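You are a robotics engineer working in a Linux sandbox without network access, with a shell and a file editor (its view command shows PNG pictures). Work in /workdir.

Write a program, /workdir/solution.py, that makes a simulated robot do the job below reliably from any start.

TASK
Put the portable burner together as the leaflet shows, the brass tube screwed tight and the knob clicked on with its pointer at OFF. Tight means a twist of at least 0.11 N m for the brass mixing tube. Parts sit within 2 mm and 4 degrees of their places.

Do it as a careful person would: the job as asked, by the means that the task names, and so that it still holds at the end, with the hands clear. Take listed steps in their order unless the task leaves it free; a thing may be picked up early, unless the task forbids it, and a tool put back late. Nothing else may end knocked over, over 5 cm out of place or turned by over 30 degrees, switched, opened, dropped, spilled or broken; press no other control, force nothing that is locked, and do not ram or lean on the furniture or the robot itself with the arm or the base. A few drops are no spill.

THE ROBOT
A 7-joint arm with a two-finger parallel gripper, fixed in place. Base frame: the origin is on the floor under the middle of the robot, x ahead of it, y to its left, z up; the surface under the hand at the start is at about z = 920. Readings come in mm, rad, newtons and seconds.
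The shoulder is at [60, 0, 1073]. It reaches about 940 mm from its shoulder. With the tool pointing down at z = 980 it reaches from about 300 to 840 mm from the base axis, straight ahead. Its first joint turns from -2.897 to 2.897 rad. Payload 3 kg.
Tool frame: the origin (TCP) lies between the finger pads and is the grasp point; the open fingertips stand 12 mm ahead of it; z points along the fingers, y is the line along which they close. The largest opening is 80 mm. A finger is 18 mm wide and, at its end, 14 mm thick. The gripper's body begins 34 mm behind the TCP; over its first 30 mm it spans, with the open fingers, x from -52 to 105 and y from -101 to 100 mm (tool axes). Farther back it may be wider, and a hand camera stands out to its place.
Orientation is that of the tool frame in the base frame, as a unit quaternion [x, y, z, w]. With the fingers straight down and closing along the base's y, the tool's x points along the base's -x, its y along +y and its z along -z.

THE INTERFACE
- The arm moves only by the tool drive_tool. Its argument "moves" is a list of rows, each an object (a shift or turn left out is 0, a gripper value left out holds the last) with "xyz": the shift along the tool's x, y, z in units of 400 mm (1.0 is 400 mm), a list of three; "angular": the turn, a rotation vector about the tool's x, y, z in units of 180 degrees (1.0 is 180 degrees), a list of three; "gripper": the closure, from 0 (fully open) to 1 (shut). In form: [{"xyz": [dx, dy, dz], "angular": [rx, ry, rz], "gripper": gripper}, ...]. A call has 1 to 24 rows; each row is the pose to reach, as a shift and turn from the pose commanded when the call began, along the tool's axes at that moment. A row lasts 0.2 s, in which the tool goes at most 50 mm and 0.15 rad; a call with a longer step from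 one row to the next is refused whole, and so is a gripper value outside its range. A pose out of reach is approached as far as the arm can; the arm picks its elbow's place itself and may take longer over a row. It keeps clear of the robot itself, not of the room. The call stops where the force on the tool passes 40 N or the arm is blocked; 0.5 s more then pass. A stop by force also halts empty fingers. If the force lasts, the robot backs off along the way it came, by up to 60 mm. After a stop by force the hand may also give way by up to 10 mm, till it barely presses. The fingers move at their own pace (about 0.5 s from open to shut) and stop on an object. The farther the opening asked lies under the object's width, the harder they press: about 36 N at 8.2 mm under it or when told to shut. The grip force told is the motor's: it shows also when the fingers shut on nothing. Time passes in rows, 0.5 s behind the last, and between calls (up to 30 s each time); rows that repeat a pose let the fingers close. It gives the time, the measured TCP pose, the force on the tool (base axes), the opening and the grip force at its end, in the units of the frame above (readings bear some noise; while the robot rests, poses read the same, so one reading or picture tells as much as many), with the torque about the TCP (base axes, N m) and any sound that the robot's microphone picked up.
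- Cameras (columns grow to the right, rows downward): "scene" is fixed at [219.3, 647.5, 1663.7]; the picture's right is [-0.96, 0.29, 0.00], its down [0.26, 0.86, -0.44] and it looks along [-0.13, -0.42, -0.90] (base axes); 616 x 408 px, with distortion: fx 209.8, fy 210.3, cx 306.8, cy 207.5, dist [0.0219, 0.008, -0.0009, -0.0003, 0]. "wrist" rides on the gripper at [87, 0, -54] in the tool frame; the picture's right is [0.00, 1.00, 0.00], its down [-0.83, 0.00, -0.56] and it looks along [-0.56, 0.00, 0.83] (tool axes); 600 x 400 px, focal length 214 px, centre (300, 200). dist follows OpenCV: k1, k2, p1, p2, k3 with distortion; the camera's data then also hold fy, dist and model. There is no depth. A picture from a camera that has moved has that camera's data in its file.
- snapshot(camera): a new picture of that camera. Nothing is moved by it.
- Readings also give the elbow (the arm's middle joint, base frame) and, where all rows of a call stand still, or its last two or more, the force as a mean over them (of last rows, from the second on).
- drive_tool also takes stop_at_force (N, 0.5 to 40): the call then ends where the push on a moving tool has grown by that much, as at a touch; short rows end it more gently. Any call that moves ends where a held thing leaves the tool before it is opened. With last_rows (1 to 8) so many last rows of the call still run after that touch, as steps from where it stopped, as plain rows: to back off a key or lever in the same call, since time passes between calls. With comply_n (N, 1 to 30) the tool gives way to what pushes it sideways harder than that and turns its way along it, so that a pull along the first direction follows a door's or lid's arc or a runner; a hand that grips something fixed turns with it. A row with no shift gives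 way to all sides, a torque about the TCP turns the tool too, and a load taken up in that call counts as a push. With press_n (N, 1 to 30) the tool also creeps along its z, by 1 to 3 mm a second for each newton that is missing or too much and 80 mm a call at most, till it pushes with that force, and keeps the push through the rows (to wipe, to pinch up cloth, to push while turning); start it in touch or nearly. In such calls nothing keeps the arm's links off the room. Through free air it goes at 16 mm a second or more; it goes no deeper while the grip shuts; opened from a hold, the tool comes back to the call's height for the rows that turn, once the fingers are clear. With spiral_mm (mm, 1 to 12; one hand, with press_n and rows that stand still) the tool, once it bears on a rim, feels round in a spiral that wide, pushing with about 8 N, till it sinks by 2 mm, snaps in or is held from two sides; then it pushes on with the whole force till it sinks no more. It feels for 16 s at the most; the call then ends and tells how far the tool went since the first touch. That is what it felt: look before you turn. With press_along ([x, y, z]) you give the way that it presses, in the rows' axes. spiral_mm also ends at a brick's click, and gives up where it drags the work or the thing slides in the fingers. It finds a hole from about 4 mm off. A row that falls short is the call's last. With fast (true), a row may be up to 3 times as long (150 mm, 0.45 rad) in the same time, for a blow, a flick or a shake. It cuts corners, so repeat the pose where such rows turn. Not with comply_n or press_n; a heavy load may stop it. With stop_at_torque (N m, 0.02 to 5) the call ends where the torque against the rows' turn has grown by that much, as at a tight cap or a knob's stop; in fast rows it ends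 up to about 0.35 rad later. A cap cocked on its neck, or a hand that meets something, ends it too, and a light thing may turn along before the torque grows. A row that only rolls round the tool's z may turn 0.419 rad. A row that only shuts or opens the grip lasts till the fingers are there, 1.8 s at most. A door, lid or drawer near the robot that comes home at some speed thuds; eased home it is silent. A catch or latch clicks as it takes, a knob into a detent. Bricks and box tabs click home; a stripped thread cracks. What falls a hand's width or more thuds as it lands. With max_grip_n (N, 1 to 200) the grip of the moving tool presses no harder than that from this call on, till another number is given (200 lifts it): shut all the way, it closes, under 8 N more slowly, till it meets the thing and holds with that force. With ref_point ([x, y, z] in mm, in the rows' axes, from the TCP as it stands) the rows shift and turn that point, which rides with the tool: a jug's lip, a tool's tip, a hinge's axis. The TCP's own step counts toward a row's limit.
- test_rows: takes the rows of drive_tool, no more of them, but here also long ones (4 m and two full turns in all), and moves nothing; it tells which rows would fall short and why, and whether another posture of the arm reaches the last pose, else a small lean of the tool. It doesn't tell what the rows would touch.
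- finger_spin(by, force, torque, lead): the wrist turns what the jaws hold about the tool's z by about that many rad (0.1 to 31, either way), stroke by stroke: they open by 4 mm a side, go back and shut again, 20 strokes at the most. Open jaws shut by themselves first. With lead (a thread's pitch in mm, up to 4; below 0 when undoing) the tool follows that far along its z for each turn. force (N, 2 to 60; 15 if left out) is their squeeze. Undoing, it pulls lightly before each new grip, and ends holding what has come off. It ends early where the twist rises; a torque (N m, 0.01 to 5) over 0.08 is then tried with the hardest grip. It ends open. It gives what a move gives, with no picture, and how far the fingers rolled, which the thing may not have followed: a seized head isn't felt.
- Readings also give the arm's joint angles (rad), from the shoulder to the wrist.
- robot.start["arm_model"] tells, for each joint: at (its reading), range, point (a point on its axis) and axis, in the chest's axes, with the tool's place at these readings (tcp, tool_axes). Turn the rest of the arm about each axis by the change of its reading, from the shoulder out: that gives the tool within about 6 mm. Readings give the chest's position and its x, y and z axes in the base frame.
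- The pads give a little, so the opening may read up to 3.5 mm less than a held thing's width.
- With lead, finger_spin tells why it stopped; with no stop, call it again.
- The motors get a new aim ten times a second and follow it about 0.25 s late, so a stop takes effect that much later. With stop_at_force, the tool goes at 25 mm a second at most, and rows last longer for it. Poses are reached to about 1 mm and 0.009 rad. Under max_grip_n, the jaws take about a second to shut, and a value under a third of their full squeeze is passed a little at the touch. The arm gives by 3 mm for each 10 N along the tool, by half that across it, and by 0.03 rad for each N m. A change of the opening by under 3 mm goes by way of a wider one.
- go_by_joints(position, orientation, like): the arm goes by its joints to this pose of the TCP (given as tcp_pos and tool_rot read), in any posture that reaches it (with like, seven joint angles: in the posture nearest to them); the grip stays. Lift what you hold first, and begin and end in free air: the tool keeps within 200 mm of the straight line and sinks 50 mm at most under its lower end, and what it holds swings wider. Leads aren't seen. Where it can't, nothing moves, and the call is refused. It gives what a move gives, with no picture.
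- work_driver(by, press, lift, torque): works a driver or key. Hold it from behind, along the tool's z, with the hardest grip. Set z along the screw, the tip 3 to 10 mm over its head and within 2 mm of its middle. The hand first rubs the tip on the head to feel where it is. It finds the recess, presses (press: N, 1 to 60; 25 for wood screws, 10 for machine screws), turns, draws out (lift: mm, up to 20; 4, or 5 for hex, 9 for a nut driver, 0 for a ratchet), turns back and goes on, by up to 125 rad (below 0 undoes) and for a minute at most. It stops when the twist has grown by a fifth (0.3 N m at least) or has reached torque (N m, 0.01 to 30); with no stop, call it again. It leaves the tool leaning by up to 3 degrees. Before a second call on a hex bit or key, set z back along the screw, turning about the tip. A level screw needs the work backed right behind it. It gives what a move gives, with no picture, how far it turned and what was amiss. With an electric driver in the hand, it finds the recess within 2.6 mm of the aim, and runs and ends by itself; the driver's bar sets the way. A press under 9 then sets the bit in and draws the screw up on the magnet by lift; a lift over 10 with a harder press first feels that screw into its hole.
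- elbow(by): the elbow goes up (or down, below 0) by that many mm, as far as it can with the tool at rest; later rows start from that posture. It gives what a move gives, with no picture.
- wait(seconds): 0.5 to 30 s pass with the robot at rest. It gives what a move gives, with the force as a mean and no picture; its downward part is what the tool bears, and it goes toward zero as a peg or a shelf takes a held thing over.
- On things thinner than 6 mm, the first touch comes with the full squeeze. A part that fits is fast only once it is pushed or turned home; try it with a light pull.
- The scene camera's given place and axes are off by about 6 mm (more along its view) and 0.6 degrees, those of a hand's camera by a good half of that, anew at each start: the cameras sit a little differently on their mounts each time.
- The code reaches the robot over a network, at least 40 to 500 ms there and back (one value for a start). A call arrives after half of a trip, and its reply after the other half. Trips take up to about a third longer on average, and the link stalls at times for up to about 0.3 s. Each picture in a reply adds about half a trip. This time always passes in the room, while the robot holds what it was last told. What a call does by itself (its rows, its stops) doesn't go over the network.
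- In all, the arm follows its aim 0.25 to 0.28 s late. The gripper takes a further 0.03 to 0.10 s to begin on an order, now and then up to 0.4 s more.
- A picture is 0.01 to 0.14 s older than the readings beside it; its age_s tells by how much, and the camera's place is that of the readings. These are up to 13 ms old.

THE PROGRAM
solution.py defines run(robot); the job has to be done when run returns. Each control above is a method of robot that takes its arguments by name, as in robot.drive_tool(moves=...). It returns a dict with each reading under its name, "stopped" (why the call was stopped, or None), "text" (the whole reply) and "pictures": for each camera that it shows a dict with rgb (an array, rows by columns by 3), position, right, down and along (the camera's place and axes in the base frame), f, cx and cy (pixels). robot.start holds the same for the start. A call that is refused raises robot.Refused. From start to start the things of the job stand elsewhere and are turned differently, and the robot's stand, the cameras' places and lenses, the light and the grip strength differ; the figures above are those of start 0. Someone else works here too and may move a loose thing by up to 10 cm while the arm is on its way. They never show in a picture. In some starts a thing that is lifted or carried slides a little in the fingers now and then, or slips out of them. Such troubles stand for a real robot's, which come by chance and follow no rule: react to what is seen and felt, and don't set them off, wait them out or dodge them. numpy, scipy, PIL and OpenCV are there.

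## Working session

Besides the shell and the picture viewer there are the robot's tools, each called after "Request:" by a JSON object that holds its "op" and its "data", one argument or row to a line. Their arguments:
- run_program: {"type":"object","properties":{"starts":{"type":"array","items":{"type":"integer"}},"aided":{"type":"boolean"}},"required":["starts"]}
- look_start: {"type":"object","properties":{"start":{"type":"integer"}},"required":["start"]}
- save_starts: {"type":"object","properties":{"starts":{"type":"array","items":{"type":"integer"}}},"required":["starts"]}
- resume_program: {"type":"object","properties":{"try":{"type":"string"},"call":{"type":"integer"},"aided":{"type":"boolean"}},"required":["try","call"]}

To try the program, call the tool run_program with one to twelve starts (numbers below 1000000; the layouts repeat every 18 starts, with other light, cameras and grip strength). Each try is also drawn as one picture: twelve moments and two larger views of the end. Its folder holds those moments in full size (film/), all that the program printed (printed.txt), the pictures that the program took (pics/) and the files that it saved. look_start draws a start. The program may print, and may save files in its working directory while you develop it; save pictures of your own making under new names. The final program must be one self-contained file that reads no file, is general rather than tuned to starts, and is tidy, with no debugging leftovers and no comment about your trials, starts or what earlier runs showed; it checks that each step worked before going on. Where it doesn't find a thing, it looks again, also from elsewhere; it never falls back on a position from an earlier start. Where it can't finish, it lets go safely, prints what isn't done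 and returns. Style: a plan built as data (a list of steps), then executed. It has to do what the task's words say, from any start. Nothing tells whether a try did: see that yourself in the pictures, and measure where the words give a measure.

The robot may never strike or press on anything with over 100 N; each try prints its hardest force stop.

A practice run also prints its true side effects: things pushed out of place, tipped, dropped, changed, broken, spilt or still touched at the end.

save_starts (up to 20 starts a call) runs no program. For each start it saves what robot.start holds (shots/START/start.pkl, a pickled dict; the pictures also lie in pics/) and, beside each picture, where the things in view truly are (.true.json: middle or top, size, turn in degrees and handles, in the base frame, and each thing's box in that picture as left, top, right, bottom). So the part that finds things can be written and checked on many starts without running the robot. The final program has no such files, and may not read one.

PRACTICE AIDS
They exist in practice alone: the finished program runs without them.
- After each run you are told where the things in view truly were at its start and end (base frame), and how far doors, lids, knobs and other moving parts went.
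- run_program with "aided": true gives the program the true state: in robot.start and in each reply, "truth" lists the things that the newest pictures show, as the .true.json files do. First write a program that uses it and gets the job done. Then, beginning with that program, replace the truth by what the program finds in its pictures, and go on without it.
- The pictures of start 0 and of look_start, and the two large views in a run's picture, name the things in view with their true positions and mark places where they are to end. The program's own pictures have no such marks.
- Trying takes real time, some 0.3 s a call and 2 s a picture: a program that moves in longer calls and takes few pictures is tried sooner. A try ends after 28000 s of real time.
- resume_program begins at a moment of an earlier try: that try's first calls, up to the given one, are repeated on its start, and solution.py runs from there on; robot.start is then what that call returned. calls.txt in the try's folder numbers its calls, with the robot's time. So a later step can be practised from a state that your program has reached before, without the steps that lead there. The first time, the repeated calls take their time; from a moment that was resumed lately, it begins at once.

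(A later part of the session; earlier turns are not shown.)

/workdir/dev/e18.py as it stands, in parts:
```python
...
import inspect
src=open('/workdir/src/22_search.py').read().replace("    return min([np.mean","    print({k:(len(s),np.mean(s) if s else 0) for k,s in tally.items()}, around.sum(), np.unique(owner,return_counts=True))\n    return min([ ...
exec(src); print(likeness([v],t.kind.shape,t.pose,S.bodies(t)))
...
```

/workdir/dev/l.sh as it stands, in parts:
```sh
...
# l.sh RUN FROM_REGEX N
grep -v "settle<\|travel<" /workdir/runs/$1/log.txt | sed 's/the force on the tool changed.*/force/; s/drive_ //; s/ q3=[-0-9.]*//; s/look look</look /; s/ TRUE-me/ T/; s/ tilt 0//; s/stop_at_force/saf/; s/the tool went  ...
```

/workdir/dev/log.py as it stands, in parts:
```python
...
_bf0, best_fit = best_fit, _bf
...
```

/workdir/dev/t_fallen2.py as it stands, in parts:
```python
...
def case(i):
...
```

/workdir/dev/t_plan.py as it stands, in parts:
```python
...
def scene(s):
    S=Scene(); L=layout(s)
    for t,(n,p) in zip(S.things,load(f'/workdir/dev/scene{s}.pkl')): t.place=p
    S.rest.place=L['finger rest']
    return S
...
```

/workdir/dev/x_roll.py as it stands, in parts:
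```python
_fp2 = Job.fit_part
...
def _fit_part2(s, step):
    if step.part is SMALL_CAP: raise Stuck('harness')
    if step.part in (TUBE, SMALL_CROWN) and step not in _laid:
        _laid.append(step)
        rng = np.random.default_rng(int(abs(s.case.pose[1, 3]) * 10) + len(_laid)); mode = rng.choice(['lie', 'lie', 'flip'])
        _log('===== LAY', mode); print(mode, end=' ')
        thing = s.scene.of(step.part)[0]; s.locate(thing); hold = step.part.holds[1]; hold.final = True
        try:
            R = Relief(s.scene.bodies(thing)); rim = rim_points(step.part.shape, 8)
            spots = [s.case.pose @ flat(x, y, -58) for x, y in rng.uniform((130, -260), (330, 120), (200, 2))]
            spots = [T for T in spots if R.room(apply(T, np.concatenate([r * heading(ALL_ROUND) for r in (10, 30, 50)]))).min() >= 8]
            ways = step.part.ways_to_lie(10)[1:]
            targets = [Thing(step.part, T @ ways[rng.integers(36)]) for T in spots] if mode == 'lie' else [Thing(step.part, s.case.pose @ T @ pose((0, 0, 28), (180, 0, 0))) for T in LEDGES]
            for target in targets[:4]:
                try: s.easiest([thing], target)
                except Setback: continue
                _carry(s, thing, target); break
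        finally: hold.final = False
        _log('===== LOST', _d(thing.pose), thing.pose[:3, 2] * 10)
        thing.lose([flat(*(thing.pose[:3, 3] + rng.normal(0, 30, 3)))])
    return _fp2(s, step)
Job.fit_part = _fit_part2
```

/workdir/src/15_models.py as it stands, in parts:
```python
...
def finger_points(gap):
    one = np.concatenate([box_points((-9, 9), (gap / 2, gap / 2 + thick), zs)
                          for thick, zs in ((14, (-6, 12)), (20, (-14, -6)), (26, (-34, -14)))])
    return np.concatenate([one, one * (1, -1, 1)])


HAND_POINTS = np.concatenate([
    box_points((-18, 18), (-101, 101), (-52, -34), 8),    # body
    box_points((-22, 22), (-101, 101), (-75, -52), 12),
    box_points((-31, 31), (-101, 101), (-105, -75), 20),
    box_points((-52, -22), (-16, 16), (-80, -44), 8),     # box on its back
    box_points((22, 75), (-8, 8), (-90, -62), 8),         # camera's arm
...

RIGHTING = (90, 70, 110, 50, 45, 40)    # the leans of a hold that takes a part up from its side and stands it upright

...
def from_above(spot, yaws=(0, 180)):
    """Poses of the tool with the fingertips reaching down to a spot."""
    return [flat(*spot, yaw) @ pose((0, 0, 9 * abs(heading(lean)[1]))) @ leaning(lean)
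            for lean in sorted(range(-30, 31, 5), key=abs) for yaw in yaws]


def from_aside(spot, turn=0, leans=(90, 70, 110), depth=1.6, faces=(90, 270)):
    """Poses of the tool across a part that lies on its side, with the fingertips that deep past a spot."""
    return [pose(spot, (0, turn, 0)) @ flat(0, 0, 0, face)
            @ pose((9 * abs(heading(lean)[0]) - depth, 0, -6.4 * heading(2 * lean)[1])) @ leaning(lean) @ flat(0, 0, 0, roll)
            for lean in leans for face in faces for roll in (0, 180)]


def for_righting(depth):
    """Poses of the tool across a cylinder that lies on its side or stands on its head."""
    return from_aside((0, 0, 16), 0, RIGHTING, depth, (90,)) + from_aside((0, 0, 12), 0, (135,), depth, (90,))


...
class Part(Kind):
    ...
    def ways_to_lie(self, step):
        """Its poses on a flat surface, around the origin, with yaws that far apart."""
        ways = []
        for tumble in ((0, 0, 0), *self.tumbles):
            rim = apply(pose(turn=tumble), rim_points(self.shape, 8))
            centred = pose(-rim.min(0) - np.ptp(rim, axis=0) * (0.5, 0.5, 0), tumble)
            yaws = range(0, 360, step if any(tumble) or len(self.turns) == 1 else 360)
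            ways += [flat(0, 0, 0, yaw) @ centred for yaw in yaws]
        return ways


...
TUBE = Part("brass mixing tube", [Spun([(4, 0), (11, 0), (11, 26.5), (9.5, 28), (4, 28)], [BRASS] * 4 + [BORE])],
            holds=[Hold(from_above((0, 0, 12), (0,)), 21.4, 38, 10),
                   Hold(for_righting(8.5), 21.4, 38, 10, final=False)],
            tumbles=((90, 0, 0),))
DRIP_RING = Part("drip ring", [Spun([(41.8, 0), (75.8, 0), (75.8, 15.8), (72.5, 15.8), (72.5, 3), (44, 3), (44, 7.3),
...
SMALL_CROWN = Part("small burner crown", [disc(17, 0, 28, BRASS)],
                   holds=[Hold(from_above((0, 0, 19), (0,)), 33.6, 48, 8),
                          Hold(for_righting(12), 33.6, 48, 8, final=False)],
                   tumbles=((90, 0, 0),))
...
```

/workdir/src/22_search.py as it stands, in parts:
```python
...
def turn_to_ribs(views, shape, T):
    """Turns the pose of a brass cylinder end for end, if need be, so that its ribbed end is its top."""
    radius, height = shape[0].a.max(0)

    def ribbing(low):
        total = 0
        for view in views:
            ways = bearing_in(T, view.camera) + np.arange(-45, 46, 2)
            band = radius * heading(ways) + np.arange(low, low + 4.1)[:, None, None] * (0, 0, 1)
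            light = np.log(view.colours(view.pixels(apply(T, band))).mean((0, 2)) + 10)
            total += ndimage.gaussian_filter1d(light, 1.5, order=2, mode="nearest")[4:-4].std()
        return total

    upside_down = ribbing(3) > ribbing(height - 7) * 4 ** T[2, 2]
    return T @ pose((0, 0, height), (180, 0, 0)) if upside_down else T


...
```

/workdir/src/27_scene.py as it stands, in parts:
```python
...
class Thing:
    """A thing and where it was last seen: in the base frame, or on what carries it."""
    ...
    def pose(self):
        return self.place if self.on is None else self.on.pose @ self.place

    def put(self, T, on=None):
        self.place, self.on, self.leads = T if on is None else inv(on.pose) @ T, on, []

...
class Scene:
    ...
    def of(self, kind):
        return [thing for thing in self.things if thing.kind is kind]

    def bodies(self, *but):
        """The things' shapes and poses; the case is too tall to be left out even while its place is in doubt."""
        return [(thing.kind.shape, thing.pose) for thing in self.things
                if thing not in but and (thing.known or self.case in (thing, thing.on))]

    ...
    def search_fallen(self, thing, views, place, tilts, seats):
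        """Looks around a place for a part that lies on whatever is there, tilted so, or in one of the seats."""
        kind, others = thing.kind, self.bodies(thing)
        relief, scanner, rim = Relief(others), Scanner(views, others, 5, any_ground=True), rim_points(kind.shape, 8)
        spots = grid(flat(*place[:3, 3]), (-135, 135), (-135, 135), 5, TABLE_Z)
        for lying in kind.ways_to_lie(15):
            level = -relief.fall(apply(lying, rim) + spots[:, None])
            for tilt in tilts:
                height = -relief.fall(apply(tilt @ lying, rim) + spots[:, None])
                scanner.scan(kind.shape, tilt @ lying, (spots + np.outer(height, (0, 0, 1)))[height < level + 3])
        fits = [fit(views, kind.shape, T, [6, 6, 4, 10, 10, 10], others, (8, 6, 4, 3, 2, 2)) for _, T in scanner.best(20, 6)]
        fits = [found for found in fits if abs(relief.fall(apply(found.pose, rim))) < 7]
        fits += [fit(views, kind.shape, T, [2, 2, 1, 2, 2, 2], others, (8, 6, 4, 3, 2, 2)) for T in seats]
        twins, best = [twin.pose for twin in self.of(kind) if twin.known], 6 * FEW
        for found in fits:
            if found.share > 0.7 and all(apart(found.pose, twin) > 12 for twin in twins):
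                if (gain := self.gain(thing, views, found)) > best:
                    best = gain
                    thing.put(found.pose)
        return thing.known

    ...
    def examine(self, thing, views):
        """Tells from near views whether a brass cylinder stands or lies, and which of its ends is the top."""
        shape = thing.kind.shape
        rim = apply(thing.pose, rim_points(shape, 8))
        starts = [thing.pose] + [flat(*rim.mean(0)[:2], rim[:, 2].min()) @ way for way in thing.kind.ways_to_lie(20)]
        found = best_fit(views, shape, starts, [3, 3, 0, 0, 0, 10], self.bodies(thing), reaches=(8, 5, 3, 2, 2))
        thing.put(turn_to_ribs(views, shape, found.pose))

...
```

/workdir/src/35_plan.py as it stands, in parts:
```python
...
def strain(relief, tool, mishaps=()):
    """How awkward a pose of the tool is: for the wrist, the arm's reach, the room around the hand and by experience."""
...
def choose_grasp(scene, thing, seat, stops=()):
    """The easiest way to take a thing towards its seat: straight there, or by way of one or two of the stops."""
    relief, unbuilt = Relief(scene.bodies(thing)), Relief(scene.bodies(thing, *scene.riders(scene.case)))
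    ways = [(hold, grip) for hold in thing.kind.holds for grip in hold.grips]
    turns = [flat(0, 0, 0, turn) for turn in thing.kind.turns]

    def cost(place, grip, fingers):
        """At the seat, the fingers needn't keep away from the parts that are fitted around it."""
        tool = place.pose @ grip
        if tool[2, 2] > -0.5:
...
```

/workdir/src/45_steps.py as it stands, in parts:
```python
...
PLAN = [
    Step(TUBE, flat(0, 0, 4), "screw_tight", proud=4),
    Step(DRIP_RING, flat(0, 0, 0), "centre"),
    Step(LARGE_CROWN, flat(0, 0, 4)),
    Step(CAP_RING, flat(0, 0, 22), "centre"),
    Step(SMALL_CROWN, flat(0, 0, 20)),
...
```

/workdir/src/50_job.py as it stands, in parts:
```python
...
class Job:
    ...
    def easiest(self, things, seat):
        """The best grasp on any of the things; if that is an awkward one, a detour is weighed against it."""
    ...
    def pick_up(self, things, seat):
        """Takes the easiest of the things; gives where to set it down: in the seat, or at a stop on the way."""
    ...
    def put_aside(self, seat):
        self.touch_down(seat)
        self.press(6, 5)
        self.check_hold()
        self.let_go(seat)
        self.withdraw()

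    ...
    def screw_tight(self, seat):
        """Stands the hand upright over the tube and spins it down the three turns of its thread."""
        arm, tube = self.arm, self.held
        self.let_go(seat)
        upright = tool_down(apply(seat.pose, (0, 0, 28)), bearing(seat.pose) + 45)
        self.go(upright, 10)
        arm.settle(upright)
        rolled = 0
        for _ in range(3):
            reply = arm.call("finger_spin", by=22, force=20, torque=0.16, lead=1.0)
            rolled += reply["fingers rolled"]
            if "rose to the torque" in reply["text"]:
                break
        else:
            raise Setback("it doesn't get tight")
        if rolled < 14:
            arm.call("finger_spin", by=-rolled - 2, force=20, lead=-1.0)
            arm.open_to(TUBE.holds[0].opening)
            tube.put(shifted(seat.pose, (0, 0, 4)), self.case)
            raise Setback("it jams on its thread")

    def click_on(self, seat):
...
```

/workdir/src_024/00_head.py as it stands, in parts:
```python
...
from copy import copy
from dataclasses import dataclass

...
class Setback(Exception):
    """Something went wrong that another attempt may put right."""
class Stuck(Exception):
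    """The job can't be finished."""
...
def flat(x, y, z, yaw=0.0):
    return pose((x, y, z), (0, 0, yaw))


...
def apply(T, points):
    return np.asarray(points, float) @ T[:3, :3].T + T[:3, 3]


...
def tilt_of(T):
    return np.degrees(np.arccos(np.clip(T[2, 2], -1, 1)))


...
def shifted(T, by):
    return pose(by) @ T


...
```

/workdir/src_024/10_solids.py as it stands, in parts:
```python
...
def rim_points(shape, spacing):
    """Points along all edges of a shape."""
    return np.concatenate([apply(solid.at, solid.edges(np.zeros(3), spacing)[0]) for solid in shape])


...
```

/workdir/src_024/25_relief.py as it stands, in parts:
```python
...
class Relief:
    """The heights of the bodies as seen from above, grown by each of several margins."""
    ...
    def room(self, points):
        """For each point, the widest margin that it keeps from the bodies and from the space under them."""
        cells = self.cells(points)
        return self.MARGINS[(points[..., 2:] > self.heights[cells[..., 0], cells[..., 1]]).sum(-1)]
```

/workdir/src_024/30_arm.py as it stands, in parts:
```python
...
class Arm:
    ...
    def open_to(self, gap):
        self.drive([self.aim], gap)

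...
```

```bash
cd /workdir && export OMP_NUM_THREADS=1 OPENBLAS_NUM_THREADS=1; python - <<'E'
def sub(f, a, b):
    s=open(f).read(); assert s.count(a)==1,(f,a,s.count(a)); open(f,'w').write(s.replace(a,b))
f='src/27_scene.py'
sub(f,'''        shape = thing.kind.shape
        rim = apply(thing.pose, rim_points(shape, 8))
        starts = [thing.pose] + [flat(*rim.mean(0)[:2], rim[:, 2].min()) @ way for way in thing.kind.ways_to_lie(20)]
        found = best_fit(views, shape, starts, [3, 3, 0, 0, 0, 10], self.bodies(thing), reaches=(8, 5, 3, 2, 2))
''','''        shape, others = thing.kind.shape, self.bodies(thing)
        relief, rim = Relief(others), rim_points(shape, 8)
        starts = [pose(apply(thing.pose, rim).mean(0)) @ way for way in thing.kind.ways_to_lie(20)]
        starts = [shifted(T, (0, 0, -relief.fall(apply(T, rim)))) for T in starts]
        found = best_fit(views, shape, starts, [3, 3, 0, 0, 0, 10], others, reaches=(8, 5, 3, 2, 2))
''')
sub(f,'''        fits = [found for found in fits if abs(relief.fall(apply(found.pose, rim))) < 7]
''','''        falls = [relief.fall(apply(found.pose, rim)) for found in fits]
        fits = [replace(found, pose=shifted(found.pose, (0, 0, np.clip(-fall, 0, 2))))
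                for found, fall in zip(fits, falls) if abs(fall) < 7]
''')
sub('src/00_head.py','from dataclasses import dataclass','from dataclasses import dataclass, replace')
sub('src/15_models.py','for_righting(8.5)','for_righting(7.5)')
f='src/50_job.py'
sub(f,'''            raise Setback("it doesn't get tight")
''','''            arm.open_to(TUBE.holds[0].opening)
            tube.put(seat.pose @ pose((0, 0, 28), (180, 0, 0)), self.case)
            raise Setback("it doesn't take the thread, so it may be upside down")
''')
E
sed -i 's/rng.uniform((130, -260), (330, 120), (200, 2))/rng.uniform((130, -150), (330, 120), (300, 2))/' dev/x_roll.py
sed -i "s/mode = rng.choice(\['lie', 'lie', 'flip'\])/mode = rng.choice(['lie', 'flip'])/" dev/x_roll.py
sed -i "s/    if step.part is SMALL_CAP: raise Stuck('harness')/    if step.part is DRIP_RING: step = PLAN[4]\n    if step.part is SMALL_CROWN and step in _laid and s.scene.of(SMALL_CROWN)[0].known and tilt_of(s.scene.of(SMALL_CROWN)[0].pose) < 9: raise Stuck('harness')/" dev/x_roll.py; cat dev/x_roll.py | head -14; python - <<'E'
s=open('/workdir/dev/x_roll.py').read()
s=s.replace('''    return _fp2(s, step)
''','''    if step.part is SMALL_CROWN:
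        for _ in range(3):
            seat = s.pick_up(s.scene.of(SMALL_CROWN), Thing(step.part, step.seat, s.case))
            if seat.on: raise Stuck('harness')
            s.put_aside(seat)
    return _fp2(s, step)
''')
open('/workdir/dev/x_roll.py','w').write(s)
E
dev/mk.sh dev/x_roll.py
```

```text
_fp2 = Job.fit_part
_laid = []
def _carry(s, thing, target):
    for _ in range(4):
        seat = s.pick_up([thing], target); s.put_aside(seat)
        if np.linalg.norm((seat.pose - target.pose)[:3, 2:]) < 0.1: return
def _fit_part2(s, step):
    if step.part is DRIP_RING: step = PLAN[4]
    if step.part is SMALL_CROWN and step in _laid and s.scene.of(SMALL_CROWN)[0].known and tilt_of(s.scene.of(SMALL_CROWN)[0].pose) < 9: raise Stuck('harness')
    if step.part in (TUBE, SMALL_CROWN) and step not in _laid:
        _laid.append(step)
        rng = np.random.default_rng(int(abs(s.case.pose[1, 3]) * 10) + len(_laid)); mode = rng.choice(['lie', 'flip'])
        _log('===== LAY', mode); print(mode, end=' ')
```

Request:
{"op": "run_program", "data": {
  "starts": [0,2,5,10,14],
  "aided": true
}}

```text
start 0: the program ran to its end; ended at 692 s after 246 calls; force stops 0; side effects: none; picture: runs/027_start0/film.png
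truly, at the start (base frame, mm): portable burner case middle [542.0, -50.0, 957.0], turned -83.0 degrees; drip ring middle [543.0, 207.0, 928.0], turned -84.0 degrees; large burner crown middle [496.0, 376.0, 932.0], turned 84.0 degrees; cap ring middle [495.0, 557.0, 927.0], turned 71.0 degrees; small burner crown middle [437.0, -436.0, 934.0], turned 0.0 degrees; small burner cap middle [457.0, -278.0, 927.0], turned -173.0 degrees; wok support finger middle [641.0, -287.0, 974.0], turned 91.0 degrees; wok support finger middle [695.0, -286.0, 974.0], turned 91.0 degrees; wok support finger middle [643.0, -398.0, 974.0], turned -89.0 degrees; wok support finger middle [697.0, -397.0, 974.0], turned -89.0 degrees; brass mixing tube middle [566.0, -389.0, 934.0], turned -72.0 degrees; gas knob middle [505.0, -366.0, 931.0], turned -157.0 degrees; finger rest middle [669.0, -342.0, 932.0], turned -89.0 degrees
truly, at the end (base frame, mm): portable burner case middle [542.0, -50.0, 957.0], turned -83.0 degrees; drip ring middle [543.0, 207.0, 928.0], turned -84.0 degrees; large burner crown middle [496.0, 376.0, 932.0], turned 84.0 degrees; cap ring middle [495.0, 557.0, 927.0], turned 71.0 degrees; small burner crown middle [428.0, 12.0, 992.0], turned 113.0 degrees; wok support finger middle [641.0, -287.0, 974.0], turned 91.0 degrees; wok support finger middle [695.0, -286.0, 974.0], turned 91.0 degrees; wok support finger middle [697.0, -397.0, 974.0], turned -89.0 degrees; brass mixing tube middle [560.0, -47.0, 996.0], turned 53.0 degrees
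lie lie Stopped: harness. Not fitted: drip ring, large burner crown, cap ring, small burner crown, small burner cap, wok support finger, wok support finger, wok support finger, wok support finger, gas knob.

start 2: the program ran to its end; ended at 485 s after 95 calls; force stops 0; side effects: none; picture: runs/027_start2/film.png
truly, at the start (base frame, mm): portable burner case middle [505.0, 52.0, 957.0], turned -85.0 degrees; drip ring middle [437.0, 278.0, 928.0], turned -88.0 degrees; large burner crown middle [437.0, 434.0, 932.0], turned -76.0 degrees; cap ring middle [429.0, 580.0, 927.0], turned 100.0 degrees; small burner crown middle [745.0, -241.0, 934.0], turned -150.0 degrees; small burner cap middle [376.0, -228.0, 927.0], turned 143.0 degrees; wok support finger middle [556.0, -194.0, 974.0], turned 98.0 degrees; wok support finger middle [610.0, -187.0, 974.0], turned 98.0 degrees; wok support finger middle [571.0, -304.0, 974.0], turned -82.0 degrees; wok support finger middle [625.0, -297.0, 974.0], turned -82.0 degrees; brass mixing tube middle [440.0, -134.0, 934.0], turned -80.0 degrees; gas knob middle [491.0, -243.0, 931.0], turned 166.0 degrees; finger rest middle [591.0, -245.0, 932.0], turned -82.0 degrees
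truly, at the end (base frame, mm): portable burner case middle [505.0, 52.0, 957.0], turned -85.0 degrees; drip ring middle [437.0, 278.0, 928.0], turned -88.0 degrees; large burner crown middle [437.0, 434.0, 932.0], turned -76.0 degrees; cap ring middle [429.0, 580.0, 927.0], turned 100.0 degrees; small burner crown middle [745.0, -241.0, 934.0], turned -150.0 degrees; small burner cap middle [376.0, -228.0, 927.0], turned 143.0 degrees; wok support finger middle [556.0, -194.0, 974.0], turned 98.0 degrees; wok support finger middle [610.0, -187.0, 974.0], turned 98.0 degrees; wok support finger middle [571.0, -304.0, 974.0], turned -82.0 degrees; wok support finger middle [625.0, -297.0, 974.0], turned -82.0 degrees; brass mixing tube middle [524.0, 53.0, 996.0], turned 104.0 degrees; gas knob middle [491.0, -243.0, 931.0], turned 166.0 degrees; finger rest middle [591.0, -245.0, 932.0], turned -82.0 degrees; portable burner leaflet middle [903.0, -124.0, 1053.0], turned -90.0 degrees
flip Trying again: it doesn't take the thread, so it may be upside down.
Trying again: there is no room for the hand.
Trying again: there is no room for the hand.
Trying again: there is no room for the hand.
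Trying again: there is no room for the hand.
Trying again: there is no room for the hand.
Trying again: there is no room for the hand.
Trying again: there is no room for the hand.
Stopped: too many attempts have failed. Not fitted: brass mixing tube, drip ring, large burner crown, cap ring, small burner crown, small burner cap, wok support finger, wok support finger, wok support finger, wok support finger, gas knob.

start 5: the program ran to its end; ended at 446 s after 91 calls; force stops 0; side effects: none; picture: runs/027_start5/film.png
truly, at the start (base frame, mm): portable burner case middle [601.0, 0.0, 957.0], turned -90.0 degrees; drip ring middle [547.0, 224.0, 928.0], turned -98.0 degrees; large burner crown middle [560.0, 399.0, 932.0], turned -76.0 degrees; cap ring middle [619.0, 545.0, 927.0], turned 145.0 degrees; small burner crown middle [609.0, -344.0, 934.0], turned -76.0 degrees; small burner cap middle [595.0, -208.0, 927.0], turned -105.0 degrees; wok support finger middle [732.0, -211.0, 974.0], turned 83.0 degrees; wok support finger middle [785.0, -217.0, 974.0], turned 83.0 degrees; wok support finger middle [719.0, -321.0, 974.0], turned -97.0 degrees; wok support finger middle [773.0, -327.0, 974.0], turned -97.0 degrees; brass mixing tube middle [483.0, -180.0, 934.0], turned -135.0 degrees; gas knob middle [662.0, -281.0, 931.0], turned 3.0 degrees
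truly, at the end (base frame, mm): portable burner case middle [601.0, 0.0, 957.0], turned -90.0 degrees; drip ring middle [547.0, 224.0, 928.0], turned -98.0 degrees; large burner crown middle [560.0, 399.0, 932.0], turned -76.0 degrees; cap ring middle [619.0, 545.0, 927.0], turned 145.0 degrees; small burner crown middle [609.0, -344.0, 934.0], turned -76.0 degrees; small burner cap middle [595.0, -208.0, 927.0], turned -105.0 degrees; wok support finger middle [732.0, -211.0, 974.0], turned 83.0 degrees; wok support finger middle [785.0, -217.0, 974.0], turned 83.0 degrees; wok support finger middle [719.0, -321.0, 974.0], turned -97.0 degrees; brass mixing tube middle [620.0, 0.0, 996.0], turned -111.0 degrees; gas knob middle [662.0, -281.0, 931.0], turned 3.0 degrees; finger rest middle [752.0, -269.0, 932.0], turned -97.0 degrees; portable burner leaflet middle [974.0, -180.0, 1053.0], turned -102.0 degrees
flip Trying again: it doesn't take the thread, so it may be upside down.
Trying again: there is no room for the hand.
Trying again: there is no room for the hand.
Trying again: there is no room for the hand.
Trying again: there is no room for the hand.
Trying again: there is no room for the hand.
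Trying again: there is no room for the hand.
Trying again: there is no room for the hand.
Stopped: too many attempts have failed. Not fitted: brass mixing tube, drip ring, large burner crown, cap ring, small burner crown, small burner cap, wok support finger, wok support finger, wok support finger, wok support finger, gas knob.

start 10: the program ran to its end; ended at 791 s after 267 calls; force stops 0; side effects: none; picture: runs/027_start10/film.png
truly, at the start (base frame, mm): portable burner case middle [436.0, 386.0, 957.0], turned -45.0 degrees; drip ring middle [199.0, 468.0, 928.0], turned -46.0 degrees; large burner crown middle [100.0, 627.0, 932.0], turned 157.0 degrees; cap ring middle [-8.0, 748.0, 927.0], turned 44.0 degrees; small burner crown middle [562.0, 86.0, 934.0], turned 90.0 degrees; small burner cap middle [688.0, 60.0, 927.0], turned 122.0 degrees; wok support finger middle [630.0, 302.0, 974.0], turned 106.0 degrees; wok support finger middle [682.0, 317.0, 974.0], turned 106.0 degrees; wok support finger middle [661.0, 195.0, 974.0], turned -74.0 degrees; wok support finger middle [713.0, 210.0, 974.0], turned -74.0 degrees; brass mixing tube middle [574.0, 172.0, 934.0], turned 26.0 degrees; gas knob middle [619.0, 48.0, 931.0], turned 134.0 degrees
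truly, at the end (base frame, mm): portable burner case middle [436.0, 386.0, 957.0], turned -45.0 degrees; drip ring middle [199.0, 468.0, 928.0], turned -46.0 degrees; large burner crown middle [100.0, 627.0, 932.0], turned 157.0 degrees; cap ring middle [-8.0, 748.0, 927.0], turned 44.0 degrees; small burner crown middle [309.0, 364.0, 992.0], turned 153.0 degrees; small burner cap middle [688.0, 60.0, 927.0], turned 122.0 degrees; wok support finger middle [630.0, 302.0, 974.0], turned 106.0 degrees; wok support finger middle [682.0, 317.0, 974.0], turned 106.0 degrees; wok support finger middle [661.0, 195.0, 974.0], turned -74.0 degrees; wok support finger middle [713.0, 210.0, 974.0], turned -74.0 degrees; brass mixing tube middle [449.0, 400.0, 996.0], turned 156.0 degrees; gas knob middle [619.0, 48.0, 931.0], turned 134.0 degrees; finger rest middle [671.0, 256.0, 932.0], turned -74.0 degrees
lie flip Stopped: harness. Not fitted: drip ring, large burner crown, cap ring, small burner crown, small burner cap, wok support finger, wok support finger, wok support finger, wok support finger, gas knob.

start 14: the program ran to its end; ended at 676 s after 267 calls; force stops 0; side effects: none; picture: runs/027_start14/film.png
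truly, at the start (base frame, mm): portable burner case middle [451.0, 0.0, 957.0], turned -90.0 degrees; drip ring middle [365.0, 244.0, 928.0], turned -9.0 degrees; large burner crown middle [386.0, 429.0, 932.0], turned -105.0 degrees; cap ring middle [432.0, 593.0, 927.0], turned 5.0 degrees; small burner crown middle [337.0, -256.0, 934.0], turned 168.0 degrees; small burner cap middle [442.0, -173.0, 927.0], turned 110.0 degrees; wok support finger middle [538.0, -244.0, 974.0], turned 116.0 degrees; wok support finger middle [586.0, -220.0, 974.0], turned 116.0 degrees; wok support finger middle [587.0, -343.0, 974.0], turned -64.0 degrees; wok support finger middle [636.0, -319.0, 974.0], turned -64.0 degrees; brass mixing tube middle [366.0, -162.0, 934.0], turned -13.0 degrees; gas knob middle [407.0, -330.0, 931.0], turned -84.0 degrees; finger rest middle [587.0, -282.0, 932.0], turned -64.0 degrees
truly, at the end (base frame, mm): portable burner case middle [451.0, 0.0, 957.0], turned -90.0 degrees; drip ring middle [365.0, 244.0, 928.0], turned -9.0 degrees; large burner crown middle [386.0, 429.0, 932.0], turned -105.0 degrees; cap ring middle [432.0, 593.0, 927.0], turned 5.0 degrees; small burner crown middle [337.0, -257.0, 934.0], turned 151.0 degrees; small burner cap middle [442.0, -173.0, 927.0], turned 110.0 degrees; wok support finger middle [538.0, -244.0, 974.0], turned 116.0 degrees; wok support finger middle [586.0, -220.0, 974.0], turned 116.0 degrees; wok support finger middle [587.0, -343.0, 974.0], turned -64.0 degrees; wok support finger middle [636.0, -319.0, 974.0], turned -64.0 degrees; brass mixing tube middle [470.0, 0.0, 996.0], turned -6.0 degrees; gas knob middle [407.0, -330.0, 931.0], turned -84.0 degrees; finger rest middle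 [587.0, -282.0, 932.0], turned -64.0 degrees
lie flip Stopped: harness. Not fitted: drip ring, large burner crown, cap ring, small burner crown, small burner cap, wok support finger, wok support finger, wok support finger, wok support finger, gas knob.
```

```bash
cd /workdir && export OMP_NUM_THREADS=1 OPENBLAS_NUM_THREADS=1; for s in 0 10 14; do echo "--- $s"; grep "LOST\|EXAMINE\|SETBACK\|MOVED \(brass\|small burner crown\)" runs/027_start$s/log.txt | sed 's/MOVED.*yaw.*tilt/tilt/' | cut -c1-150 | tr '\n' ';' | sed 's/  */ /g'; echo; done; python - <<'E'
exec(open('/workdir/dev/t_plan.py').read().split('def job')[0])
S=scene(20); t=S.of(TUBE)[0]; R=Relief(S.bodies(t))
for z in (28,):
  T=S.case.pose@flat(0,0,4)@pose((0,0,z),(180,0,0)); h=TUBE.holds[1]
  for g in h.grips[-2:]:
    o=[]
    for turn in range(0,360,30):
        tool=T@flat(0,0,0,turn)@g; P=apply(tool,finger_points(h.width+h.release)); o.append((int(R.room(P).min()),int(R.room(apply(tool,HAND_POINTS)).min()),round(float(strain(R,tool)),0)))
    print(P[:,2].min()-978,o)
E
```

```text
--- 0
 tilt 90;===== LOST [ 542.4 -268.9 931. ] r[ 17.3 -118.4 -118.4] [-2.9 9.6 0. ]; tilt 90; EXAMINE brass mixing tube mid [ 540.3 -257.7 931. ] axis [-2.5 9.7 -0. ] share 0.74/225 [([540.0, -257.0, 931.0], 90, 17.0)]; tilt 90; tilt 0; tilt 0; tilt 90;===== LOST [ 542. -268.8 937. ] r[ 11.9 -116.9 -115.5] [-2.9 9.6 0. ]; tilt 90; EXAMINE small burner crown mid [ 540.4 -255.4 937. ] axis [-2.7 9.6 -0. ] share 0.63/238 [([540.0, -255.0, 936.0], 90, -164.0)]; tilt 90; tilt 0;
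--- 10
 tilt 90;===== LOST [488.5 156. 931. ] r[ 25.6 -113.2 -113.2] [-4.3 9. 0. ]; tilt 90; EXAMINE brass mixing tube mid [483.5 168.6 931. ] axis [-4.5 8.9 0. ] share 0.68/203 [([483.0, 168.0, 931.0], 90, -154.0)]; tilt 90; tilt 0; tilt 0; tilt 90; EXAMINE small burner crown mid [414. 252.5 995. ] axis [ 9.7 -2.4 0. ] share 0.85/248 [([414.0, 252.0, 995.0], 90, 75.0)];===== LOST [ 308.8 363.8 1006. ] r[ 127.8 -126.7 0. ] [ -0. -0. -10.]; tilt 180; EXAMINE small burner crown mid [308.5 364.6 992. ] axis [ 0. -0. -10.] share 0.90/220 [([309.0, 364.0, 992.0], 180, -175.0)]; tilt 90; EXAMINE small burner crown mid [417.7 267.8 995. ] axis [ 9.7 -2.4 0. ] share 0.87/242 [([417.0, 267.0, 995.0], 90, 76.0)]; tilt 0;
--- 14
 tilt 90;===== LOST [ 413.7 -259.1 931. ] r[64.3 76.6 76.6] [9.8 1.7 0. ]; tilt 90; EXAMINE brass mixing tube mid [ 426.9 -257.3 931. ] axis [9.9 1.6 0. ] share 0.72/214 [([427.0, -258.0, 931.0], 90, -80.0)]; tilt 90; tilt 0; tilt 0; tilt 90; tilt 90;===== LOST [ 346. 75. 1006.] r[ -31.2 -177.3 0. ] [ -0. -0. -10.]; tilt 180; EXAMINE small burner crown mid [345.9 73.9 992. ] axis [ 0. -0. -10.] share 0.96/219 [([346.0, 74.0, 992.0], 180, -95.0)]; tilt 90; tilt 0;
7.236038969321044 [(0, 0, inf), (0, 0, inf), (0, 0, inf), (0, 0, inf), (0, 0, inf), (0, 0, inf), (0, 0, inf), (0, 0, inf), (0, 0, inf), (0, 0, inf), (0, 0, inf), (0, 0, inf)]
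7.236038969321044 [(0, 12, 20.0), (0, 6, 21.0), (0, 6, 19.0), (0, 16, 13.0), (0, 6, 18.0), (0, 6, 18.0), (0, 16, 13.0), (0, 6, 19.0), (0, 8, 17.0), (0, 16, 14.0), (0, 6, inf), (0, 6, inf)]
```

```bash
cd /workdir && export OMP_NUM_THREADS=1 OPENBLAS_NUM_THREADS=1; python - <<'E'
def sub(f, a, b):
    s=open(f).read(); assert s.count(a)==1,(f,a,s.count(a)); open(f,'w').write(s.replace(a,b))
f='src/15_models.py'
sub(f,'''    return from_aside((0, 0, 16), 0, RIGHTING, depth, (90,)) + from_aside((0, 0, 12), 0, (135,), depth, (90,))
''','''    return [*from_aside((0, 0, 16), 0, RIGHTING, depth, (90,)), *from_aside((0, 0, 12), 0, (135,), depth, (90,)),
            *(END_FOR_END @ grip for grip in from_above((0, 0, 12), (0,))[:5])]
''')
sub(f,'''RIGHTING = (90, 70''','''END_FOR_END = pose((0, 0, 28), (180, 0, 0))    # turns a brass cylinder over in its place
RIGHTING = (90, 70''')
s=open(f).read(); s=s.replace('tumbles=((90, 0, 0),))','tumbles=((90, 0, 0), (180, 0, 0)))'); open(f,'w').write(s)
sub(f,'''            yaws = range(0, 360, step if any(tumble) or len(self.turns) == 1 else 360)
''','''            yaws = range(0, 360, 360 if len(self.turns) > 1 and tumble[0] != 90 else step)
''')
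sub('src/22_search.py','''    return T @ pose((0, 0, height), (180, 0, 0)) if upside_down else T''','''    return T @ END_FOR_END if upside_down else T''')
sub('src/50_job.py','seat.pose @ pose((0, 0, 28), (180, 0, 0))','seat.pose @ END_FOR_END')
sub('src/50_job.py','''        for _ in range(4):
            seat = self.pick_up(''','''        for _ in range(5):
            seat = self.pick_up(''')
sub('src/35_plan.py','straight there, or by way of one or two of the stops','straight there, or by way of some of the stops')
E
python - <<'E'
exec(open('/workdir/dev/t_plan.py').read().split('def job')[0])
for s in (20,23):
    S=scene(s); J=Job.__new__(Job); J.scene=S; J.case=S.case; t=S.of(TUBE)[0]; J.vacated=[flat(*t.pose[:2,3],920)]; seat=Thing(TUBE,PLAN[0].seat,S.case); t.put(seat.pose@END_FOR_END,S.case); o=''
    for k in range(5):
        t0=time.process_time(); g=J.easiest([t],seat); t.put(g.seat.pose,g.seat.on); o+=f"{g.cost:.0f}/{180-tilt_of(g.tool()):.0f}->tilt{tilt_of(t.pose):.0f}@{t.pose[2,3]:.0f}({time.process_time()-t0:.0f}s) "
        if g.seat.on: break
    print(o)
E
dev/mk.sh
```

```text
Traceback (most recent call last):
  File "<stdin>", line 5, in <module>
  File "/workdir/src/50_job.py", line 165, in easiest
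    raise Setback("there is no room for the hand")
Setback: there is no room for the hand
```

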